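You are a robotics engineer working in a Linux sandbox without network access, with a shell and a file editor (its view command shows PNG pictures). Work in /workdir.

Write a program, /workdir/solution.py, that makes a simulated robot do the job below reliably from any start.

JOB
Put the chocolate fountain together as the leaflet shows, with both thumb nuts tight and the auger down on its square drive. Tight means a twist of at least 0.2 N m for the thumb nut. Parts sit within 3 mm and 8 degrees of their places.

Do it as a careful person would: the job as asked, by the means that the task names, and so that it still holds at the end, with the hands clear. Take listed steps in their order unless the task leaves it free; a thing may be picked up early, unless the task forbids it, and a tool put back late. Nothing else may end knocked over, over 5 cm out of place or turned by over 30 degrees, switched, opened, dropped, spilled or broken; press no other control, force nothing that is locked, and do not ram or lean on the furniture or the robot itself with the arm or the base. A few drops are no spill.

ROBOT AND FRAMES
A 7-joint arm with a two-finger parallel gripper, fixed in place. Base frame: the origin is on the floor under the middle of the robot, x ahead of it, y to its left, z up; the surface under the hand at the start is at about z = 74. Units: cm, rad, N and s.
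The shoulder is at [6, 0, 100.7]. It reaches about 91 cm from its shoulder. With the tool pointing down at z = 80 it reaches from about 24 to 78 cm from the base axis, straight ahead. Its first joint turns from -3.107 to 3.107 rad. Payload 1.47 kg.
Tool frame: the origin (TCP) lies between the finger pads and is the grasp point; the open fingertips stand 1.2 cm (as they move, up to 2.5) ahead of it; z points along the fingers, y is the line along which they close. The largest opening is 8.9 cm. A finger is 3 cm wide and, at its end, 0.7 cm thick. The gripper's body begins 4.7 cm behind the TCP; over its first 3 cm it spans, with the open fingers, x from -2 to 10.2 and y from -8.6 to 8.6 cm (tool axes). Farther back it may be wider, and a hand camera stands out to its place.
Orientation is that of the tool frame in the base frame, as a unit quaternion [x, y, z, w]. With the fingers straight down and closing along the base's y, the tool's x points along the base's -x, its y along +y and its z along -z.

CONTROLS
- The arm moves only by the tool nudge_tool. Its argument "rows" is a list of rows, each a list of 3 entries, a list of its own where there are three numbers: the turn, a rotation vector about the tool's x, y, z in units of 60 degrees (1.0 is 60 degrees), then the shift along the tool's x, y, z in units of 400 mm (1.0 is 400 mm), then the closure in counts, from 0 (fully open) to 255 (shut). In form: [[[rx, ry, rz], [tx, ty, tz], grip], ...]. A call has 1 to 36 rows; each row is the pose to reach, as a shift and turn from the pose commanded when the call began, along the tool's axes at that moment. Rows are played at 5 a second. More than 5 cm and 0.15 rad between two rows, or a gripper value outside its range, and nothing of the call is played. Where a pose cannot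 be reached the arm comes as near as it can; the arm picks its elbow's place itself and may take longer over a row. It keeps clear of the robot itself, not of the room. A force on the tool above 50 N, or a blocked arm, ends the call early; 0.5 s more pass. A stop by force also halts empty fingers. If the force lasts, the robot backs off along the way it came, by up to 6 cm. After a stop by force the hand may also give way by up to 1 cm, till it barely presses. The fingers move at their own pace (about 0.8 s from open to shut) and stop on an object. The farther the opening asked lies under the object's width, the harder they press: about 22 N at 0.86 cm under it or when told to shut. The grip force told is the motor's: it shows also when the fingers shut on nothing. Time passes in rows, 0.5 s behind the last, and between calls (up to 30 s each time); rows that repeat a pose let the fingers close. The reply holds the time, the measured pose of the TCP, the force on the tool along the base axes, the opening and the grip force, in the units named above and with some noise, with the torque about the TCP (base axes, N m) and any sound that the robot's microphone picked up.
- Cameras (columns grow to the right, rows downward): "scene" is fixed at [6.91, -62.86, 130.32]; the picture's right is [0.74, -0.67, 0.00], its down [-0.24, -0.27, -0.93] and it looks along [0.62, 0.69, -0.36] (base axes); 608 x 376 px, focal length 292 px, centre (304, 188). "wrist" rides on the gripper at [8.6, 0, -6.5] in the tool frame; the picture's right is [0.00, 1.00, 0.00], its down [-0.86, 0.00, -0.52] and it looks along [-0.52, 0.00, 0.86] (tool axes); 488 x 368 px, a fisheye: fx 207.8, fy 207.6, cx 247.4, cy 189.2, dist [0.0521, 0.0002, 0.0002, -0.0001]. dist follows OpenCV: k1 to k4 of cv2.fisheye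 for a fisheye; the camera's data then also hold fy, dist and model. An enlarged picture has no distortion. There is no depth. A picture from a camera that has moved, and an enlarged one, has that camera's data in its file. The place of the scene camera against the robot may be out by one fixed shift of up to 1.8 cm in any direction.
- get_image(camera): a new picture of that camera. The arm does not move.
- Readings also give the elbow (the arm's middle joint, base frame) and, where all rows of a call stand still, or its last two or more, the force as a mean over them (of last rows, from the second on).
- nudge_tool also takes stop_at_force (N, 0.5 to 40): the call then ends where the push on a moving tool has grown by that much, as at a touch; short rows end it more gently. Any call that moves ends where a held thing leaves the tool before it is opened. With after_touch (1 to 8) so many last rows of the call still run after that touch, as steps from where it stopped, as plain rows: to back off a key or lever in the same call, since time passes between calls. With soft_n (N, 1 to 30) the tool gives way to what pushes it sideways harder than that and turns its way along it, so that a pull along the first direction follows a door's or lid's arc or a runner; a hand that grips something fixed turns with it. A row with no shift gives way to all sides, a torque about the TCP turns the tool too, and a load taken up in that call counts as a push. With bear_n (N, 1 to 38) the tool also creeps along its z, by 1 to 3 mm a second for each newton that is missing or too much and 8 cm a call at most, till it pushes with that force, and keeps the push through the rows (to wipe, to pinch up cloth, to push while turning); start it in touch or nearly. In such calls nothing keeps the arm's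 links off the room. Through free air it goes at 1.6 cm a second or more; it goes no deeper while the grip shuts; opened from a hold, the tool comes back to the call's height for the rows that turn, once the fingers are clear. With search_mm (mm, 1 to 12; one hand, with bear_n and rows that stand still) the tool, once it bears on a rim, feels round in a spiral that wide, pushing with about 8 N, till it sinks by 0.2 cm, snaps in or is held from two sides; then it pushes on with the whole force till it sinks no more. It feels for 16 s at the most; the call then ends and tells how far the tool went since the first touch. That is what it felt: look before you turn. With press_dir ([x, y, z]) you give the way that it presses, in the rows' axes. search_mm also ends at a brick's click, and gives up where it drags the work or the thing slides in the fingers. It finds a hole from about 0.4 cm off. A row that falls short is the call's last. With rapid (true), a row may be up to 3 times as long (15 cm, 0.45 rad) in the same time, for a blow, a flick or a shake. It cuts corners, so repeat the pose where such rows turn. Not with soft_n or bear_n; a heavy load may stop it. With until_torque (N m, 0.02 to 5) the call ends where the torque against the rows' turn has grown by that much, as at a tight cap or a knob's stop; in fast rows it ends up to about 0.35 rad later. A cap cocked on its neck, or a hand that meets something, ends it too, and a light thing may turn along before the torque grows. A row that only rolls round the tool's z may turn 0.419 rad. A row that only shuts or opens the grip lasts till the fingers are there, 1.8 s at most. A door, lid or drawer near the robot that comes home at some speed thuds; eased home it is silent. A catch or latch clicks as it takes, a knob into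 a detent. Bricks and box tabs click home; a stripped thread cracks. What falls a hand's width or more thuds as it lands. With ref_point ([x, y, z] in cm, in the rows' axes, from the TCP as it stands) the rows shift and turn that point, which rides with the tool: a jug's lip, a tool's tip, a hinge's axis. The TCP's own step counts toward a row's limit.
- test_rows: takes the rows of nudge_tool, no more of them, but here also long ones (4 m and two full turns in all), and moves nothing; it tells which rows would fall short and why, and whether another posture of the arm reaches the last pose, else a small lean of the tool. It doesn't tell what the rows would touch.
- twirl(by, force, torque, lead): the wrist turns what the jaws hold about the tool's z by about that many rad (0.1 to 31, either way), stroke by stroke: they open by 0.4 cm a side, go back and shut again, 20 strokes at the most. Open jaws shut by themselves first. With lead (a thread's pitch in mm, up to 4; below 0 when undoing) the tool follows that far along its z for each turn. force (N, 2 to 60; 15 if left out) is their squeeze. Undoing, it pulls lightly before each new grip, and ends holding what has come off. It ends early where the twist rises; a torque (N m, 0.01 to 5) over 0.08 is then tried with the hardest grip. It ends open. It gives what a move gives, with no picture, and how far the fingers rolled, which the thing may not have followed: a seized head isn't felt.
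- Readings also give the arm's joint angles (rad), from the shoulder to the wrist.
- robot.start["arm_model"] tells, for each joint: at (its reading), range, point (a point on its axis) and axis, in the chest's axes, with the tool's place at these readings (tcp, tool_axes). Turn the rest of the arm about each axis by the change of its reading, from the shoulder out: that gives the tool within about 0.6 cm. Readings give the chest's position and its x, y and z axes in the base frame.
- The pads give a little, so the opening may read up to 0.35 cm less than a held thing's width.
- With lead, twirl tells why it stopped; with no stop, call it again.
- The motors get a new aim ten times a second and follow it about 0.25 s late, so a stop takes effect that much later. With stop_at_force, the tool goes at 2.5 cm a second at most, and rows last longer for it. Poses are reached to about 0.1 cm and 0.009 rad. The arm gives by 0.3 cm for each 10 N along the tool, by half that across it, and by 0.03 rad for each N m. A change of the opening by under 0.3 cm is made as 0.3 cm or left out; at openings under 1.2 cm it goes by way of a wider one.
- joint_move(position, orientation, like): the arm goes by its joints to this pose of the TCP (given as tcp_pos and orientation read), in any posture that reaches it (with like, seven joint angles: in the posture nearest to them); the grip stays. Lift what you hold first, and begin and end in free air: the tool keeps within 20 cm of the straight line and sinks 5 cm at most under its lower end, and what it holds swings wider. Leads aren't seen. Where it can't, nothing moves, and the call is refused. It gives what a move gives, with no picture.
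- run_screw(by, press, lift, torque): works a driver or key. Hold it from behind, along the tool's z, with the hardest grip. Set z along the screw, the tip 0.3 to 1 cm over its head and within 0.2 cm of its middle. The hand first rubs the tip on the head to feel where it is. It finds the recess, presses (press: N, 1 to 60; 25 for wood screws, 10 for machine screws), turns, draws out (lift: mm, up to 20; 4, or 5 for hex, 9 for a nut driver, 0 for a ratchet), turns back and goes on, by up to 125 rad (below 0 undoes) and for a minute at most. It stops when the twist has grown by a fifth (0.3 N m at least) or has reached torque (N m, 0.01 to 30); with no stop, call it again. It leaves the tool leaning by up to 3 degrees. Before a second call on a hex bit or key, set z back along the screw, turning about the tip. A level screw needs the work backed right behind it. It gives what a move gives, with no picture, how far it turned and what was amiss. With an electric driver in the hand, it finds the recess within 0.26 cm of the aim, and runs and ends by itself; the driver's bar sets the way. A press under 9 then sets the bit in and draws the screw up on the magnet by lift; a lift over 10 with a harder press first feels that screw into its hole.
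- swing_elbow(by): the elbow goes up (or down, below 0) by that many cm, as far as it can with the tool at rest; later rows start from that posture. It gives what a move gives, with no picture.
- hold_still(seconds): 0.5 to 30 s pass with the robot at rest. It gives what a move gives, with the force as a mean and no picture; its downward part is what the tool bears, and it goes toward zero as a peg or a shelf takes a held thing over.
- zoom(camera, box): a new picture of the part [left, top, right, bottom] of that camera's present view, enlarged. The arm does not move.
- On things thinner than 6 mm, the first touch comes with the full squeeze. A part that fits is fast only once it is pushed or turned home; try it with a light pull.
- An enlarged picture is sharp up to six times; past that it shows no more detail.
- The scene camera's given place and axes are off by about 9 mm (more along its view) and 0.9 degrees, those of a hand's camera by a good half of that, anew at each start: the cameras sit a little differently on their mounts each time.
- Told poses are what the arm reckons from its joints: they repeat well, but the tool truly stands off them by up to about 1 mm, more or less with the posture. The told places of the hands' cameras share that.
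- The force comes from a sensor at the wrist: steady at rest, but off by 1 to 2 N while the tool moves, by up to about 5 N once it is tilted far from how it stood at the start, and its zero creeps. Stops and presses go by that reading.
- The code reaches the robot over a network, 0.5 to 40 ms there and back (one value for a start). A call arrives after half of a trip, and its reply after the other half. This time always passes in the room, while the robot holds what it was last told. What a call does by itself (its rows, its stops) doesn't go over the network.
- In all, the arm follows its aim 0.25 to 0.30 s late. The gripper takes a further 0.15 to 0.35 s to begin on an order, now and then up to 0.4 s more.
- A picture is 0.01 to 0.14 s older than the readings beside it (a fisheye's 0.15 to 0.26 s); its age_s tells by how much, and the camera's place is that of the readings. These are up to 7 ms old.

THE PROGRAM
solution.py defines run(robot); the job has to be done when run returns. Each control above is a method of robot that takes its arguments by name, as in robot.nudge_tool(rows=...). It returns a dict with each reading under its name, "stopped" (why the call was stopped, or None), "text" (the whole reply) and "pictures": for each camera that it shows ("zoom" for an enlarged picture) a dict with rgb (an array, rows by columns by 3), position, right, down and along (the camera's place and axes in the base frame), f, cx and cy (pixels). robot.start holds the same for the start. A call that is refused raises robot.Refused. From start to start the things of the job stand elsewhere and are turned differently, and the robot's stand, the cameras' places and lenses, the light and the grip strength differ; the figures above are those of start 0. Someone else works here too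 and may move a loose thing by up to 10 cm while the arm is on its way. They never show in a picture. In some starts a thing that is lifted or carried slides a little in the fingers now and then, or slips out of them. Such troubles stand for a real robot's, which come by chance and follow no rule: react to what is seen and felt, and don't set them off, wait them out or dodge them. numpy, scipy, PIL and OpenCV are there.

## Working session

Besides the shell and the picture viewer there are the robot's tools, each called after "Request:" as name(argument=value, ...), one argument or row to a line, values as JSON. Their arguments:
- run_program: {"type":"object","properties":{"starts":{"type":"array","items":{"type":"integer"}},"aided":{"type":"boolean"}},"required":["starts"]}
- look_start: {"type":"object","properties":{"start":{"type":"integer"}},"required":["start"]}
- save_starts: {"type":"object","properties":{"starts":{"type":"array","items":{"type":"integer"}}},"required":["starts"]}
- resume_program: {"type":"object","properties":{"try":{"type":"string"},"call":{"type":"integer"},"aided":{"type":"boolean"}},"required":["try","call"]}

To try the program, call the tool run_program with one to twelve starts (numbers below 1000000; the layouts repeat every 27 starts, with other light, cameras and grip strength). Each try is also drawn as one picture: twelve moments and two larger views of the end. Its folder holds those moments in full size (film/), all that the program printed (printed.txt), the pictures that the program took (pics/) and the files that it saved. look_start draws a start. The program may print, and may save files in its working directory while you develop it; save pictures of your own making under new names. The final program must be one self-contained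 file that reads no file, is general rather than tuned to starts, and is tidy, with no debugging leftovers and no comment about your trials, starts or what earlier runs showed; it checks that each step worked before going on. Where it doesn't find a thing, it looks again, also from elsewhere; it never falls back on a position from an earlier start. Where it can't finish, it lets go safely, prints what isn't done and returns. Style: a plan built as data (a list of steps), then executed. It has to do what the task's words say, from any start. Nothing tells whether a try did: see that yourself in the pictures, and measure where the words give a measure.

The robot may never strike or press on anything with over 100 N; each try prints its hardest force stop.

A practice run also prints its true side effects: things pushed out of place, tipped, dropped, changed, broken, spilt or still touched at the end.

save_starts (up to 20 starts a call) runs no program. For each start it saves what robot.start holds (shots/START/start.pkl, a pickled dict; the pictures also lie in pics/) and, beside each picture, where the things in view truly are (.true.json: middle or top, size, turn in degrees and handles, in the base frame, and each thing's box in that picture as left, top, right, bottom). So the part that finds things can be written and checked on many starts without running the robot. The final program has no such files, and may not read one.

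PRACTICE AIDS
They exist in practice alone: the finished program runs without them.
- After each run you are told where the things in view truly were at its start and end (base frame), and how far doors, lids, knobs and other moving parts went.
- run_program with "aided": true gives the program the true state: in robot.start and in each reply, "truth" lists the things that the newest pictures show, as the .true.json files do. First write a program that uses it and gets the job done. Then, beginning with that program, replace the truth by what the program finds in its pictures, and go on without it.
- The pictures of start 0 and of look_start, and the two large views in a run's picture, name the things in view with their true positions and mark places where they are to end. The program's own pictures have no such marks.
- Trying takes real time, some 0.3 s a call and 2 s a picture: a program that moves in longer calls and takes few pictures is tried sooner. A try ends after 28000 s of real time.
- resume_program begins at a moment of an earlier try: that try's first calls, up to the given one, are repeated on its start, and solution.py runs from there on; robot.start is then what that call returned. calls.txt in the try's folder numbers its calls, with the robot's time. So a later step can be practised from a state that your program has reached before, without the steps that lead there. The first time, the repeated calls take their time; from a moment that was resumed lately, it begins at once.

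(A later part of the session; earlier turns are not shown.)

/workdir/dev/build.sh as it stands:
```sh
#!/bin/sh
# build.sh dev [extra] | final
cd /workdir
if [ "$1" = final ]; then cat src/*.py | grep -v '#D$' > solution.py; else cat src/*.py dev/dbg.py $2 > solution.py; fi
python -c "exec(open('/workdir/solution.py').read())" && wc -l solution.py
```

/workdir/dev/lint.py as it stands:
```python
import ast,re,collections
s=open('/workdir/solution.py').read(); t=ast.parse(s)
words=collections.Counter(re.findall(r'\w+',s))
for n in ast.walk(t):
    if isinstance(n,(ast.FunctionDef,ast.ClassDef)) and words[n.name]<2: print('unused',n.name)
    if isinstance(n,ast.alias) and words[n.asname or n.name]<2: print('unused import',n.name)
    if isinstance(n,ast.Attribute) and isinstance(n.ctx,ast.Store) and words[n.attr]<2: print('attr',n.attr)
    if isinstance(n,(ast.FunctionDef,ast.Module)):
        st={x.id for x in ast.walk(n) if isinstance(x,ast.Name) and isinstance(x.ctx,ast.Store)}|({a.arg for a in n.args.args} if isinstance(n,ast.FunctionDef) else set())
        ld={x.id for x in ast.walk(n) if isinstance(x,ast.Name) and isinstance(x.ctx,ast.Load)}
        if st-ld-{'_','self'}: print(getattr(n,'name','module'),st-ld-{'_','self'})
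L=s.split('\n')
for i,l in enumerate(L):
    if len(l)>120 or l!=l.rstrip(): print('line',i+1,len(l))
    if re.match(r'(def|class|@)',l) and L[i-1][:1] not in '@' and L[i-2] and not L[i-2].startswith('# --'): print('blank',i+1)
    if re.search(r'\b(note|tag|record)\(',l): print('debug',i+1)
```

```bash
cd /workdir; for s in 109 112 114 115 117 122 125 126; do echo == $s $(grep strokes runs/029_start$s/notes.txt); grep -E "SETBACK|STOP|BLOCKED|BEAR|TOUCH|RESID|found|Traceb|REFUSED" runs/029_start$s/notes.txt | cut -c1-150; done; grep -h twirl runs/029_*/notes.txt | cut -c1-76 | sort | uniq -c; grep -h "twirl" runs/029_start109/moves.txt | tail -2 | cut -c1-700
```

```text
== 109 strokes 26 strokes 26
TOUCH [ 0.05 -0.01  1.17]
SETBACK bracket the hand met something on its way down 116.40
found bracket 0.86 0 
STOP stopped in row 6: the held thing left the tool; the commanded pose is now the measured one [  0.02   0.04 -17.03] [0.7, 1.0, -1.1] [61.02 -3.98 9
SETBACK spacer it slipped out of the fingers 1277.80
found spacer 0.80 90 
found spacer 0.80 90 
== 112 strokes 26 strokes 26
== 114 strokes 27 strokes 26
SETBACK small tier the fingers did not close on it 1400.20
found small tier 0.77 0 
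== 115 strokes 26 strokes 25
== 117 strokes 25 strokes 27
STOP stopped in row 4: the held thing left the tool; the commanded pose is now the measured one [-11.85  12.87   0.  ] [-0.3, 0.2, 0.2] [46.15 36.87 8
SETBACK thumb nut it slipped out of the fingers 567.80
found thumb nut 0.77 0 
TOUCH [-0.    0.    0.61]
SETBACK spacer the hand met something on its way down 1318.80
found spacer 0.84 0 
== 122 strokes 25 strokes 25
BLOCKED [0.03 0.04 0.46]
BEAR {}  [-0.01 -0.05 -0.47] [-4.5, -3.2, 7.1]
RESID [-0.02  0.01 -0.34] measure thumb nut
== 125 strokes 26 strokes 26
SETBACK spacer the fingers did not close on it 1309.00
found spacer 0.91 0 
== 126 strokes 26 strokes 26
      1 twirl the twist at the wrist rose to the torque asked for [ 0.01 -0.03  0.  
      1 twirl the twist at the wrist rose to the torque asked for [ 0.01 -0.04  0.05
      1 twirl the twist at the wrist rose to the torque asked for [ 0.06 -0.07 -0.02
      1 twirl the twist at the wrist rose to the torque asked for [ 0.07 -0.01 -0.01
      1 twirl the twist at the wrist rose to the torque asked for [-0.02  0.01  0.  
      1 twirl the twist at the wrist rose to the torque asked for [-0.02 -0.04 -0.01
      1 twirl the twist at the wrist rose to the torque asked for [-0.02 -0.11  0.04
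      1 twirl the twist at the wrist rose to the torque asked for [-0.03 -0.01 -0.06
      1 twirl the twist at the wrist rose to the torque asked for [-0.06 -0.01 -0.04
      1 twirl the twist at the wrist rose to the torque asked for [-0.07  0.09  0.02
      1 twirl the twist at the wrist rose to the torque asked for [-0.07 -0.05  0.  
      1 twirl the twist at the wrist rose to the torque asked for [-0.08  0.1  -0.03
      1 twirl the twist at the wrist rose to the torque asked for [-0.08 -0.02  0.02
      1 twirl the twist at the wrist rose to the torque asked for [-0.08 -0.03 -0.01
      1 twirl the twist at the wrist rose to the torque asked for [-0.1   0.02 -0.02
      1 twirl the twist at the wrist rose to the torque asked for [-0.12 -0.01  0.05
308 twirl 1005.0 loose thumb nut [62.76, 18.85, 85.49] q[0.133, 0.55, 0.23, 1.632, -0.147, 0.974, -0.675] F[0.2, 0.5, -0.8] w3.71 ['fingers rolled: 1.501', 'strokes: 2']
310 twirl 1021.4 loose thumb nut [62.87, 18.86, 85.48] q[-0.003, 0.581, 0.401, 1.618, -0.258, 0.997, -1.562] F[0.3, 0.6, -0.9] w3.71 ['fingers rolled: 0.367', 'strokes: 2', 'stopped: the twist at the wrist rose to the torque asked for']
```

View /workdir/runs/029_start109/film.png

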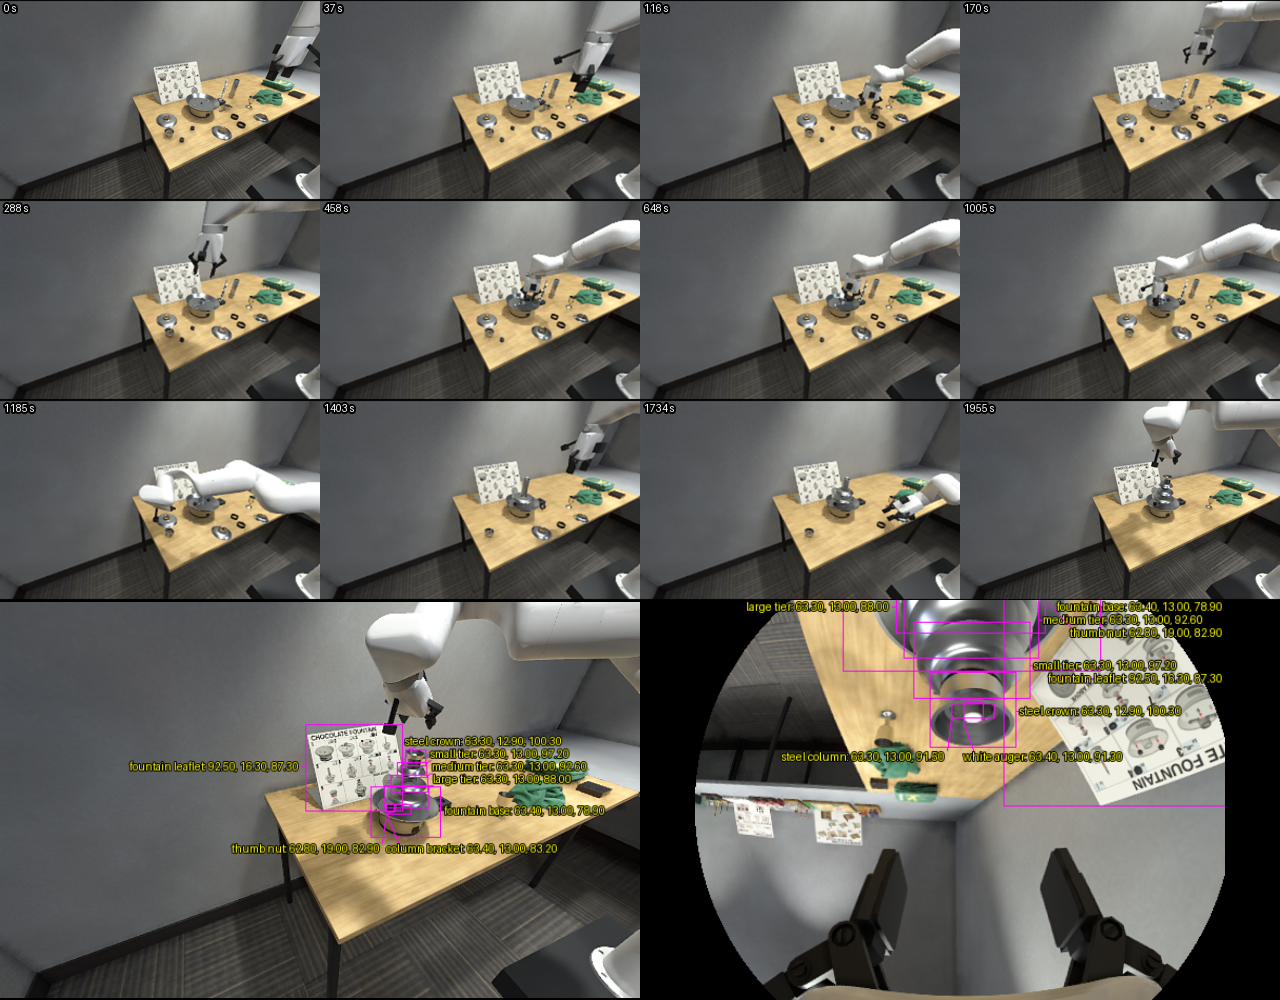

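```bash
cd /workdir; dev/build.sh final; python dev/lint.py; md5sum solution.py; sed -n '/^def sides/,/^def hand_balls/p;/    def crossing/,/    def twirl_heading/p' solution.py
```

```text
1863 solution.py
module {'bulk', 'action', 'pitches', 'bearings', 'gap', 'spans', 'solids', 'depth', 'by_top', 'foot', 'by_foot', 'fitted'}
unused run
lines {'eye'}
lines {'eye'}
2d9fe1958bc8c7d68074b23da020eabf  solution.py
def sides(part):
    """From where the part can be taken: how far it leans along the line of the jaws, and headings alike in that."""
    inverted_bracket = part.kind is BRACKET and part.tilt > 135 * DEG
    if not part.aslant:
        turns = np.arange(45, 360, 90) if inverted_bracket else np.arange(0, 360, 360 / part.kind.bearings)
        yield 0, part.bearing + turns * DEG
    for turn in np.arange(0, 360 * part.aslant, 30) * DEG:
        lean, heading = round(np.sin(part.tilt) * abs(np.sin(turn)), 2), part.bearing + turn
        if lean < 0.4 and not (inverted_bracket and abs(part.axes[:, 0] @ level(heading)) < 0.65):
            yield lean, [heading]


def grasps(part, tilt):
    """The ways to take the part, the best first, by which it can be set down with that tilt."""
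    kind, side = part.kind, part.kind.side
    if tilt > 172 * DEG:
        grip, slants = side.by_foot, (179, 165, -165, 150, -150, 135, -135)
    elif tilt > 8 * DEG:
        grip, slants = side.by_foot, (118, 135, -135, -150) if side.by_foot else ()
    elif part.tilt > 45 * DEG:
        grip, slants = side.by_top, (-75, 70, -62, -45, 45, 30, -30)
    else:
        grip, slants = kind.grip, dict.fromkeys([*kind.pitches, *range(45, -46, -15)])
    for angle, (_, headings) in sorted(product(slants, sides(part)), key=lambda option: option[1][0]):
        dip = np.arctan2(part.aslant * part.axes[:, 2] @ level(headings[0]), part.axes[2, 2])
        pitch = wrap(angle * DEG - dip)
        if abs(pitch) < 66 * DEG:
            yield Grasp([grasp_stance(part, grip, heading, pitch) for heading in headings], grip.width, grip.room)
    if 8 * DEG < tilt < 172 * DEG:
        yield from spanning_grasps(part)


def spanning_grasps(part):
    """The ways to take a lying part round its middle."""
    alongs = {AUGER: (0, 3.5, -3.5, 6.5, -6.5), COLUMN: (0, 3, -3)}.get(part.kind, (0,))
    offsets = (0,) if len(alongs) > 1 else (0, 0.9, -0.9)    # of the part from the pads' middle
    for offset, pitch, (width, turn), along, about in product(offsets, (0, 25, -25, 45, -45), part.kind.side.spans,
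                                                              alongs, (0, 180)):
        if abs(np.cos(part.tilt)) < (0.3 if turn else 0.75):
            heading, point = part.bearing + (turn + about) * DEG, part.at(part.kind.height / 2 + along)
            yield Grasp([stance_at(point, [offset, 0, fingertip(width) - 0.6], heading, pitch * DEG)], width)


def hand_balls(opening):
    def crossing(self, part, transfer, rise):
        """Stances that carry the part low to a free spot near its place, raise it there and bring it on; or None."""
        way, over = transfer.way, shifted(transfer.place, max(rise, 5) * UP)
        hold, start = part.within(way[-1, :3], tool_axes(way[-1])), way[-2]
        balls = np.vstack([hand_balls(transfer.opening), [(*point, 1.3) for point in hold.lines(-30 * UP)[0][::7]]])

        def leg(first, last, lowest):
            path = np.vstack([first, route([first, last], 2)])
            offsets = balls[:, :3] @ tool_axes(path).swapaxes(1, 2)
            above = gaps((path[:, None, :3] + offsets) * [1, 1, 0], shadows(self.obstacles)) < balls[:, 3:] + 1
            grounds = np.where(above, self.obstacles[:, 5], TABLE).max(2)
            z = max(lowest, (grounds + balls[:, 3] - offsets[..., 2]).max() + 1.2 + 0.2 * part.kind.radius)
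            return [shifted(stance, (z - stance[2]) * UP) for stance in (first, last)]

        def exposure(stances):
            return sum(norm((b - a)[:2]) * (b[2] - way[-1, 2] + part.foot[2] - TABLE)
                       for a, b in zip(stances, stances[1:]))

        def by_way_of(via):
            return leg(start, via, start[2]) + leg(via, over, over[2])

        end = hold.carried(over[:3], tool_axes(over)).middle
        left, gone = (norm((self.spots - point)[:, :2]) for point in (end, part.middle))
        free = self.room(self.spots) > part.kind.radius + 2.4
        options, detours = ([by_way_of(stance_at(spot, hold.middle, *over[3:])) for spot in spots] for spots in
                            (self.spots[free][np.argsort((left + 0.3 * gone)[free])[:10]], self.spots[left > 16][::4]))
        options.append(by_way_of(start))
        options += [stances for stances in detours if exposure(stances) < 0.8 * min(map(exposure, options))]
        options = sorted(options, key=exposure)[:16]
        high = shifted(over, (way[0, 2] - over[2]) * UP)
        options.append([*way[-3::-1], at_height(high, high[2]), high])
        costs = self.costs([route([start, *stances], 5, 0.25) for stances in options], transfer.opening)
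        return next((stances for stances, cost in zip(options, costs) if cost < costs.min() + 3), None)

    def twirl_heading(self, nut):
```

Request:
run_program(
  starts=[20,21,22,23,24,25,26],
)

```text
start 20: the program ran to its end; ended at 2046 s after 716 calls; force stops 0; side effects: none; picture: runs/030_start20/film.png
truly, at the start (base frame, cm): fountain base middle [56.8, 7.5, 78.9], turned 96.0 degrees; column bracket middle [52.8, -15.8, 75.8], turned -96.0 degrees; white auger middle [67.2, -10.0, 84.5], turned -84.0 degrees; steel column middle [63.3, -20.9, 82.5], turned 74.0 degrees; large tier middle [54.8, 27.3, 75.4], turned -85.0 degrees; black spacer middle [40.9, 5.2, 74.9], turned -93.0 degrees; medium tier middle [39.9, 26.7, 75.4], turned -174.0 degrees; black spacer middle [41.5, -6.5, 74.9], turned -121.0 degrees; small tier middle [38.8, -26.9, 75.4], turned -115.0 degrees; steel crown middle [54.1, 40.4, 75.5], turned 55.0 degrees; thumb nut middle [29.8, 31.6, 75.0], turned 123.0 degrees; thumb nut middle [42.5, 36.3, 75.0], turned 25.0 degrees; silver trophy middle [49.8, -35.1, 78.4], turned -85.0 degrees; auger holder middle [67.2, -10.0, 75.5], turned -84.0 degrees
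truly, at the end (base frame, cm): fountain base middle [56.8, 7.5, 78.9], turned 95.0 degrees; white auger middle [56.8, 7.5, 91.3], turned -85.0 degrees; steel column middle [56.8, 7.5, 91.5], turned -34.0 degrees; large tier middle [56.8, 7.4, 88.0], turned -106.0 degrees; medium tier middle [56.8, 7.4, 92.6], turned 156.0 degrees; small tier middle [56.9, 7.4, 97.2], turned -65.0 degrees; steel crown middle [56.8, 7.4, 100.3], turned 26.0 degrees; thumb nut middle [56.3, 13.5, 82.9], turned 58.0 degrees; fountain leaflet middle [82.5, 12.7, 87.3], turned -84.0 degrees; auger holder middle [67.2, -10.0, 75.5], turned -84.0 degrees
bracket: it is not where it was thought to be
column: it slipped out of the fingers
large tier: it is not seen between the fingers
The fountain is assembled.

start 21: the program ran to its end; ended at 1658 s after 549 calls; force stops 0; side effects: none; picture: runs/030_start21/film.png
truly, at the start (base frame, cm): fountain base middle [52.0, -0.9, 78.9], turned -92.0 degrees; column bracket middle [51.0, -25.8, 75.8], turned -102.0 degrees; white auger middle [59.8, -22.0, 84.5], turned -111.0 degrees; steel column middle [65.5, -31.1, 82.5], turned -171.0 degrees; large tier middle [58.2, 20.0, 75.4], turned -95.0 degrees; black spacer middle [35.2, 6.8, 74.9], turned 100.0 degrees; medium tier middle [40.9, 21.3, 75.4], turned -91.0 degrees; black spacer middle [35.3, -17.8, 74.9], turned -162.0 degrees; small tier middle [36.6, -30.5, 75.4], turned -18.0 degrees; steel crown middle [62.6, 32.7, 75.5], turned -120.0 degrees; thumb nut middle [48.1, 32.2, 75.0], turned -5.0 degrees; thumb nut middle [54.0, 31.8, 75.0], turned 108.0 degrees; silver trophy middle [42.1, -40.5, 78.4], turned -96.0 degrees; auger holder middle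 [59.8, -22.0, 75.5], turned -111.0 degrees
truly, at the end (base frame, cm): fountain base middle [52.0, -1.0, 78.9], turned -93.0 degrees; column bracket middle [52.1, -1.0, 83.2], turned -93.0 degrees; white auger middle [52.0, -0.9, 91.3], turned -93.0 degrees; steel column middle [52.1, -0.9, 91.5], turned -153.0 degrees; large tier middle [52.2, -1.0, 88.0], turned -115.0 degrees; medium tier middle [52.2, -0.9, 92.6], turned -119.0 degrees; small tier middle [52.1, -1.0, 97.2], turned 23.0 degrees; steel crown middle [52.1, -0.9, 100.3], turned -150.0 degrees; thumb nut middle [52.3, 5.0, 82.9], turned 2.0 degrees; fountain leaflet middle [83.3, 0.2, 87.3], turned -84.0 degrees; auger holder middle [59.8, -22.0, 75.5], turned -111.0 degrees
thumb nut: it slipped out of the fingers
The fountain is assembled.

start 22: the program ran to its end; ended at 1467 s after 473 calls; force stops 0; side effects: none; picture: runs/030_start22/film.png
truly, at the start (base frame, cm): fountain base middle [55.1, -0.9, 78.9], turned -82.0 degrees; column bracket middle [60.0, -25.8, 75.8], turned -83.0 degrees; white auger middle [70.2, -22.9, 84.5], turned -113.0 degrees; steel column middle [51.0, -21.2, 82.5], turned -86.0 degrees; large tier middle [70.9, 23.8, 75.4], turned -125.0 degrees; black spacer middle [45.9, -41.4, 74.9], turned 136.0 degrees; medium tier middle [51.2, 22.2, 75.4], turned -84.0 degrees; black spacer middle [63.6, -44.3, 74.9], turned -38.0 degrees; small tier middle [49.2, -30.3, 75.4], turned -89.0 degrees; steel crown middle [77.1, 8.9, 75.5], turned -180.0 degrees; thumb nut middle [41.6, 22.2, 75.0], turned -169.0 degrees; thumb nut middle [51.3, 34.3, 75.0], turned -141.0 degrees
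truly, at the end (base frame, cm): fountain base middle [55.1, -0.9, 78.9], turned -82.0 degrees; column bracket middle [55.1, -0.8, 83.2], turned -82.0 degrees; white auger middle [55.1, -0.9, 91.3], turned -82.0 degrees; steel column middle [55.0, -0.8, 91.5], turned -66.0 degrees; large tier middle [55.0, -0.9, 88.0], turned -148.0 degrees; medium tier middle [55.0, -0.9, 92.6], turned -104.0 degrees; small tier middle [55.1, -0.8, 97.2], turned -59.0 degrees; steel crown middle [55.1, -0.9, 100.3], turned 170.0 degrees; thumb nut middle [55.9, -6.8, 82.9], turned 92.0 degrees; thumb nut middle [54.3, 5.1, 82.9], turned 172.0 degrees
The fountain is assembled.

start 23: the program ran to its end; ended at 1811 s after 611 calls; force stops 0; side effects: none; picture: runs/030_start23/film.png
truly, at the start (base frame, cm): fountain base middle [51.2, -0.9, 78.9], turned -86.0 degrees; column bracket middle [71.2, -35.2, 75.8], turned -149.0 degrees; white auger middle [69.9, -12.6, 84.5], turned -91.0 degrees; steel column middle [57.9, -40.7, 82.5], turned -63.0 degrees; large tier middle [61.2, 21.8, 75.4], turned -106.0 degrees; black spacer middle [70.6, 2.7, 74.9], turned 67.0 degrees; medium tier middle [44.1, 20.0, 75.4], turned -88.0 degrees; black spacer middle [50.7, -18.5, 74.9], turned 85.0 degrees; small tier middle [45.5, -28.5, 75.4], turned 25.0 degrees; steel crown middle [46.5, 32.4, 75.5], turned -83.0 degrees; thumb nut middle [37.5, 29.5, 75.0], turned 2.0 degrees; thumb nut middle [37.7, 34.9, 75.0], turned 170.0 degrees
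truly, at the end (base frame, cm): fountain base middle [51.1, -0.9, 78.9], turned -86.0 degrees; column bracket middle [51.2, -0.9, 83.2], turned -86.0 degrees; white auger middle [51.1, -0.9, 91.3], turned -86.0 degrees; steel column middle [51.1, -0.9, 91.5], turned -23.0 degrees; large tier middle [51.1, -0.9, 88.0], turned -116.0 degrees; medium tier middle [51.1, -0.9, 92.6], turned -122.0 degrees; small tier middle [51.2, -0.8, 97.2], turned 52.0 degrees; steel crown middle [51.2, -1.0, 100.3], turned -124.0 degrees; thumb nut middle [51.6, -6.9, 82.9], turned -66.0 degrees; thumb nut middle [50.7, 5.1, 82.9], turned 112.0 degrees; auger holder middle [69.9, -12.6, 75.5], turned -91.0 degrees
thumb nut: the fingers did not close on it
small tier: it slipped out of the fingers
The fountain is assembled.

start 24: the program ran to its end; ended at 1799 s after 618 calls; force stops 0; side effects: none; picture: runs/030_start24/film.png
truly, at the start (base frame, cm): fountain base middle [49.5, 13.0, 78.9], turned -86.0 degrees; column bracket middle [53.6, -14.6, 75.8], turned -92.0 degrees; white auger middle [64.3, -5.5, 84.5], turned -122.0 degrees; steel column middle [72.7, -11.2, 82.5], turned -107.0 degrees; large tier middle [59.5, 34.5, 75.4], turned -91.0 degrees; black spacer middle [61.2, -27.9, 74.9], turned 3.0 degrees; medium tier middle [41.9, 34.3, 75.4], turned -96.0 degrees; black spacer middle [39.7, -3.5, 74.9], turned -165.0 degrees; small tier middle [39.1, -16.1, 75.4], turned -155.0 degrees; steel crown middle [64.4, 46.5, 75.5], turned 8.0 degrees; thumb nut middle [37.1, 45.7, 75.0], turned 10.0 degrees; thumb nut middle [54.3, 49.4, 75.0], turned 90.0 degrees
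truly, at the end (base frame, cm): fountain base middle [49.5, 13.0, 78.9], turned -86.0 degrees; white auger middle [49.5, 13.0, 91.3], turned -87.0 degrees; steel column middle [49.6, 13.0, 91.5], turned -87.0 degrees; large tier middle [49.6, 12.9, 88.0], turned -115.0 degrees; medium tier middle [49.7, 13.0, 92.6], turned -112.0 degrees; small tier middle [49.6, 13.0, 97.2], turned -116.0 degrees; steel crown middle [49.7, 13.0, 100.3], turned -12.0 degrees; thumb nut middle [49.1, 19.0, 82.9], turned 52.0 degrees
spacer: it slipped out of the fingers
small tier: it slipped out of the fingers
The fountain is assembled.

start 25: the program ran to its end; ended at 1508 s after 480 calls; force stops 0; side effects: none; picture: runs/030_start25/film.png
truly, at the start (base frame, cm): fountain base middle [56.4, 8.2, 78.9], turned 13.0 degrees; column bracket middle [61.6, -14.2, 75.8], turned -77.0 degrees; white auger middle [70.7, -11.6, 84.5], turned -118.0 degrees; steel column middle [74.0, -21.2, 82.5], turned -57.0 degrees; large tier middle [64.7, 34.3, 75.4], turned -91.0 degrees; black spacer middle [54.4, -20.6, 74.9], turned 93.0 degrees; medium tier middle [46.7, 28.4, 75.4], turned -88.0 degrees; black spacer middle [53.4, -9.2, 74.9], turned -79.0 degrees; small tier middle [44.5, -20.7, 75.4], turned -45.0 degrees; steel crown middle [49.9, 41.4, 75.5], turned -149.0 degrees; thumb nut middle [71.7, 46.5, 75.0], turned 147.0 degrees; thumb nut middle [40.2, 40.3, 75.0], turned 138.0 degrees
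truly, at the end (base frame, cm): fountain base middle [56.4, 8.2, 78.9], turned 13.0 degrees; column bracket middle [56.3, 8.1, 83.2], turned 13.0 degrees; white auger middle [56.4, 8.2, 91.3], turned -77.0 degrees; steel column middle [56.4, 8.1, 91.5], turned -26.0 degrees; large tier middle [56.4, 8.1, 88.0], turned -77.0 degrees; black spacer middle [56.4, 8.2, 94.9], turned 122.0 degrees; medium tier middle [56.4, 8.1, 92.6], turned -107.0 degrees; small tier middle [56.4, 8.1, 97.2], turned -4.0 degrees; steel crown middle [56.4, 8.1, 100.3], turned -178.0 degrees; thumb nut middle [50.5, 6.9, 82.9], turned -99.0 degrees
The fountain is assembled.

start 26: the program ran to its end; ended at 1657 s after 550 calls; force stops 0; side effects: none; picture: runs/030_start26/film.png
truly, at the start (base frame, cm): fountain base middle [45.3, 11.2, 78.9], turned -177.0 degrees; column bracket middle [57.6, -18.4, 75.8], turned 153.0 degrees; white auger middle [64.0, -6.8, 84.5], turned -73.0 degrees; steel column middle [70.5, -18.5, 82.5], turned 153.0 degrees; large tier middle [57.2, 32.5, 75.4], turned -90.0 degrees; black spacer middle [41.8, -6.8, 74.9], turned -117.0 degrees; medium tier middle [41.4, 30.8, 75.4], turned -94.0 degrees; black spacer middle [64.1, 5.3, 74.9], turned -172.0 degrees; small tier middle [40.2, -18.4, 75.4], turned -12.0 degrees; steel crown middle [62.6, 47.0, 75.5], turned -178.0 degrees; thumb nut middle [40.7, 40.9, 75.0], turned -117.0 degrees; thumb nut middle [43.6, 46.6, 75.0], turned 66.0 degrees; silver trophy middle [49.8, -28.3, 78.4], turned -87.0 degrees; auger holder middle [64.0, -6.8, 75.5], turned -73.0 degrees
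truly, at the end (base frame, cm): fountain base middle [45.3, 11.2, 78.9], turned -177.0 degrees; column bracket middle [45.3, 11.2, 83.2], turned -177.0 degrees; white auger middle [45.2, 11.2, 91.3], turned -87.0 degrees; steel column middle [45.3, 11.2, 91.5], turned -177.0 degrees; large tier middle [45.3, 11.1, 88.0], turned -101.0 degrees; medium tier middle [45.3, 11.1, 92.6], turned -114.0 degrees; small tier middle [45.3, 11.1, 97.2], turned 28.0 degrees; steel crown middle [45.3, 11.2, 100.3], turned 162.0 degrees; thumb nut middle [39.3, 10.8, 82.9], turned 16.0 degrees
bracket: the fingers did not close on it
The fountain is assembled.
```

```bash
cd /workdir; md5sum solution.py; wc -l solution.py; ls runs | tail -20; ls runs/030_start20
```

```text
2d9fe1958bc8c7d68074b23da020eabf  solution.py
1863 solution.py
028_start113
028_start116
028_start118
028_start120
028_start6
029_start109
029_start112
029_start114
029_start115
029_start117
029_start122
029_start125
029_start126
030_start20
030_start21
030_start22
030_start23
030_start24
030_start25
030_start26
calls.txt
film
film.png
pics
printed.txt
solution.py
```

Request:
run_program(
  starts=[203,309,415,527,634],
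)

```text
start 203: the program ran to its end; ended at 1634 s after 543 calls; force stops 0; side effects: none; picture: runs/031_start203/film.png
truly, at the start (base frame, cm): fountain base middle [49.2, 9.9, 78.9], turned -88.0 degrees; column bracket middle [51.2, -13.1, 75.8], turned -101.0 degrees; white auger middle [69.4, -0.7, 84.5], turned -98.0 degrees; steel column middle [61.6, -22.1, 82.5], turned -150.0 degrees; large tier middle [57.6, 30.5, 75.4], turned -88.0 degrees; black spacer middle [62.2, -14.2, 74.9], turned 130.0 degrees; medium tier middle [38.7, 30.0, 75.4], turned -75.0 degrees; black spacer middle [33.5, 4.5, 74.9], turned 109.0 degrees; small tier middle [39.0, -13.7, 75.4], turned 59.0 degrees; steel crown middle [59.0, 44.1, 75.5], turned 169.0 degrees; thumb nut middle [40.1, 42.7, 75.0], turned -89.0 degrees; thumb nut middle [52.4, 41.8, 75.0], turned 30.0 degrees
truly, at the end (base frame, cm): fountain base middle [49.2, 9.9, 78.9], turned -88.0 degrees; column bracket middle [49.3, 9.9, 83.2], turned -88.0 degrees; white auger middle [49.2, 9.9, 91.3], turned -88.0 degrees; steel column middle [49.3, 9.9, 91.5], turned -121.0 degrees; large tier middle [49.3, 9.9, 88.0], turned -107.0 degrees; medium tier middle [49.3, 9.9, 92.6], turned -106.0 degrees; small tier middle [49.2, 9.8, 97.2], turned 89.0 degrees; steel crown middle [49.3, 9.9, 100.3], turned 141.0 degrees; thumb nut middle [49.4, 3.9, 82.9], turned 127.0 degrees; thumb nut middle [49.1, 15.9, 82.9], turned -10.0 degrees; auger holder middle [69.4, -0.7, 75.5], turned -98.0 degrees
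thumb nut: the fingers did not close on it
The fountain is assembled.

start 309: the program ran to its end; ended at 1495 s after 487 calls; force stops 0; side effects: none; picture: runs/031_start309/film.png
truly, at the start (base frame, cm): fountain base middle [37.6, 22.6, 78.9], turned -84.0 degrees; column bracket middle [51.2, -10.3, 75.8], turned 53.0 degrees; white auger middle [55.3, 5.2, 84.5], turned -110.0 degrees; steel column middle [65.2, 4.1, 82.5], turned 46.0 degrees; large tier middle [52.0, 47.8, 75.4], turned -95.0 degrees; black spacer middle [53.9, 24.2, 74.9], turned -66.0 degrees; medium tier middle [23.7, 44.5, 75.4], turned -28.0 degrees; black spacer middle [43.7, 5.7, 74.9], turned 66.0 degrees; small tier middle [23.6, -3.4, 75.4], turned 159.0 degrees; steel crown middle [36.9, 56.5, 75.5], turned -160.0 degrees; thumb nut middle [37.9, 49.7, 75.0], turned 129.0 degrees; thumb nut middle [28.2, 56.9, 75.0], turned -73.0 degrees
truly, at the end (base frame, cm): fountain base middle [37.5, 22.6, 78.9], turned -85.0 degrees; column bracket middle [37.5, 22.6, 83.2], turned 95.0 degrees; white auger middle [37.5, 22.6, 91.3], turned -86.0 degrees; steel column middle [37.6, 22.6, 91.5], turned 77.0 degrees; large tier middle [37.6, 22.5, 88.0], turned -136.0 degrees; medium tier middle [37.7, 22.6, 92.6], turned -58.0 degrees; small tier middle [37.6, 22.6, 97.2], turned -171.0 degrees; steel crown middle [37.7, 22.6, 100.3], turned 179.0 degrees; thumb nut middle [38.1, 16.6, 82.9], turned 99.0 degrees; thumb nut middle [37.0, 28.6, 82.9], turned -157.0 degrees
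The fountain is assembled.

start 415: the program ran to its end; ended at 1995 s after 702 calls; force stops 0; side effects: none; picture: runs/031_start415/film.png
truly, at the start (base frame, cm): fountain base middle [45.2, -1.9, 78.9], turned -96.0 degrees; column bracket middle [60.6, -29.5, 75.8], turned 168.0 degrees; white auger middle [57.7, -19.1, 84.5], turned -91.0 degrees; steel column middle [61.3, -10.7, 82.5], turned -162.0 degrees; large tier middle [55.3, 19.9, 75.4], turned -98.0 degrees; black spacer middle [46.7, -19.0, 74.9], turned -160.0 degrees; medium tier middle [38.7, 21.5, 75.4], turned -90.0 degrees; black spacer middle [64.3, -38.0, 74.9], turned 141.0 degrees; small tier middle [43.8, -30.9, 75.4], turned -84.0 degrees; steel crown middle [49.4, 33.1, 75.5], turned 179.0 degrees; thumb nut middle [58.2, 33.1, 75.0], turned -31.0 degrees; thumb nut middle [41.1, 32.8, 75.0], turned -91.0 degrees
truly, at the end (base frame, cm): fountain base middle [45.2, -1.9, 78.9], turned -97.0 degrees; white auger middle [45.1, -1.9, 91.3], turned -96.0 degrees; steel column middle [45.1, -1.9, 91.5], turned -152.0 degrees; large tier middle [45.1, -1.9, 88.0], turned -88.0 degrees; medium tier middle [45.1, -1.9, 92.6], turned -129.0 degrees; small tier middle [45.2, -1.9, 97.2], turned -34.0 degrees; steel crown middle [45.2, -1.8, 100.3], turned 123.0 degrees; thumb nut middle [44.5, -7.9, 82.9], turned -90.0 degrees; thumb nut middle [45.8, 4.0, 82.9], turned -121.0 degrees; auger holder middle [57.7, -19.1, 75.5], turned -91.0 degrees; fountain leaflet middle [78.9, 5.1, 87.3], turned -95.0 degrees
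spacer: the fingers did not close on it
medium tier: it slipped out of the fingers
crown: it slipped out of the fingers
The fountain is assembled.

start 527: the program ran to its end; ended at 1639 s after 544 calls; force stops 0; side effects: none; picture: runs/031_start527/film.png
truly, at the start (base frame, cm): fountain base middle [49.2, 9.9, 78.9], turned -88.0 degrees; column bracket middle [51.2, -13.1, 75.8], turned -101.0 degrees; white auger middle [69.4, -0.7, 84.5], turned -98.0 degrees; steel column middle [61.6, -22.1, 82.5], turned -150.0 degrees; large tier middle [57.6, 30.5, 75.4], turned -88.0 degrees; black spacer middle [62.2, -14.2, 74.9], turned 130.0 degrees; medium tier middle [38.7, 30.0, 75.4], turned -75.0 degrees; black spacer middle [33.5, 4.5, 74.9], turned 109.0 degrees; small tier middle [39.0, -13.7, 75.4], turned 59.0 degrees; steel crown middle [59.0, 44.1, 75.5], turned 169.0 degrees; thumb nut middle [40.1, 42.7, 75.0], turned -89.0 degrees; thumb nut middle [52.4, 41.8, 75.0], turned 30.0 degrees; silver trophy middle [47.8, -30.4, 78.4], turned -88.0 degrees; auger holder middle [69.4, -0.7, 75.5], turned -98.0 degrees
truly, at the end (base frame, cm): fountain base middle [49.2, 9.9, 78.9], turned -88.0 degrees; column bracket middle [49.2, 9.9, 83.2], turned -88.0 degrees; white auger middle [49.1, 9.9, 91.3], turned -88.0 degrees; steel column middle [49.2, 9.9, 91.5], turned -124.0 degrees; large tier middle [49.2, 9.9, 88.0], turned -108.0 degrees; medium tier middle [49.2, 9.9, 92.6], turned -111.0 degrees; small tier middle [49.2, 9.9, 97.2], turned 90.0 degrees; steel crown middle [49.2, 9.8, 100.3], turned 141.0 degrees; thumb nut middle [49.0, 15.9, 82.9], turned -132.0 degrees; auger holder middle [69.4, -0.7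, 75.5], turned -98.0 degrees
spacer: it slipped out of the fingers
The fountain is assembled.

start 634: the program ran to its end; ended at 1654 s after 546 calls; force stops 0; side effects: none; picture: runs/031_start634/film.png
truly, at the start (base frame, cm): fountain base middle [46.4, 2.5, 78.9], turned 80.0 degrees; column bracket middle [49.9, -23.4, 75.8], turned -78.0 degrees; white auger middle [60.3, -15.7, 84.5], turned -93.0 degrees; steel column middle [65.9, -29.1, 82.5], turned 70.0 degrees; large tier middle [56.7, 27.8, 75.4], turned -76.0 degrees; black spacer middle [64.6, -3.4, 74.9], turned 111.0 degrees; medium tier middle [38.5, 26.7, 75.4], turned -100.0 degrees; black spacer middle [66.5, 11.2, 74.9], turned -160.0 degrees; small tier middle [40.0, -19.1, 75.4], turned 88.0 degrees; steel crown middle [42.4, 38.4, 75.5], turned -83.0 degrees; thumb nut middle [35.4, 37.2, 75.0], turned -127.0 degrees; thumb nut middle [54.1, 40.1, 75.0], turned -115.0 degrees
truly, at the end (base frame, cm): fountain base middle [46.4, 2.4, 78.9], turned 80.0 degrees; white auger middle [46.4, 2.5, 91.3], turned -100.0 degrees; steel column middle [46.4, 2.4, 91.5], turned 102.0 degrees; large tier middle [46.4, 2.4, 88.0], turned -99.0 degrees; medium tier middle [46.4, 2.4, 92.6], turned -128.0 degrees; small tier middle [46.4, 2.4, 97.2], turned 119.0 degrees; steel crown middle [46.5, 2.5, 100.3], turned -125.0 degrees; thumb nut middle [47.4, 8.3, 82.9], turned 94.0 degrees; thumb nut middle [45.3, -3.5, 82.9], turned -179.0 degrees; auger holder middle [60.3, -15.7, 75.5], turned -93.0 degrees
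column: it slipped out of the fingers
The fountain is assembled.
```

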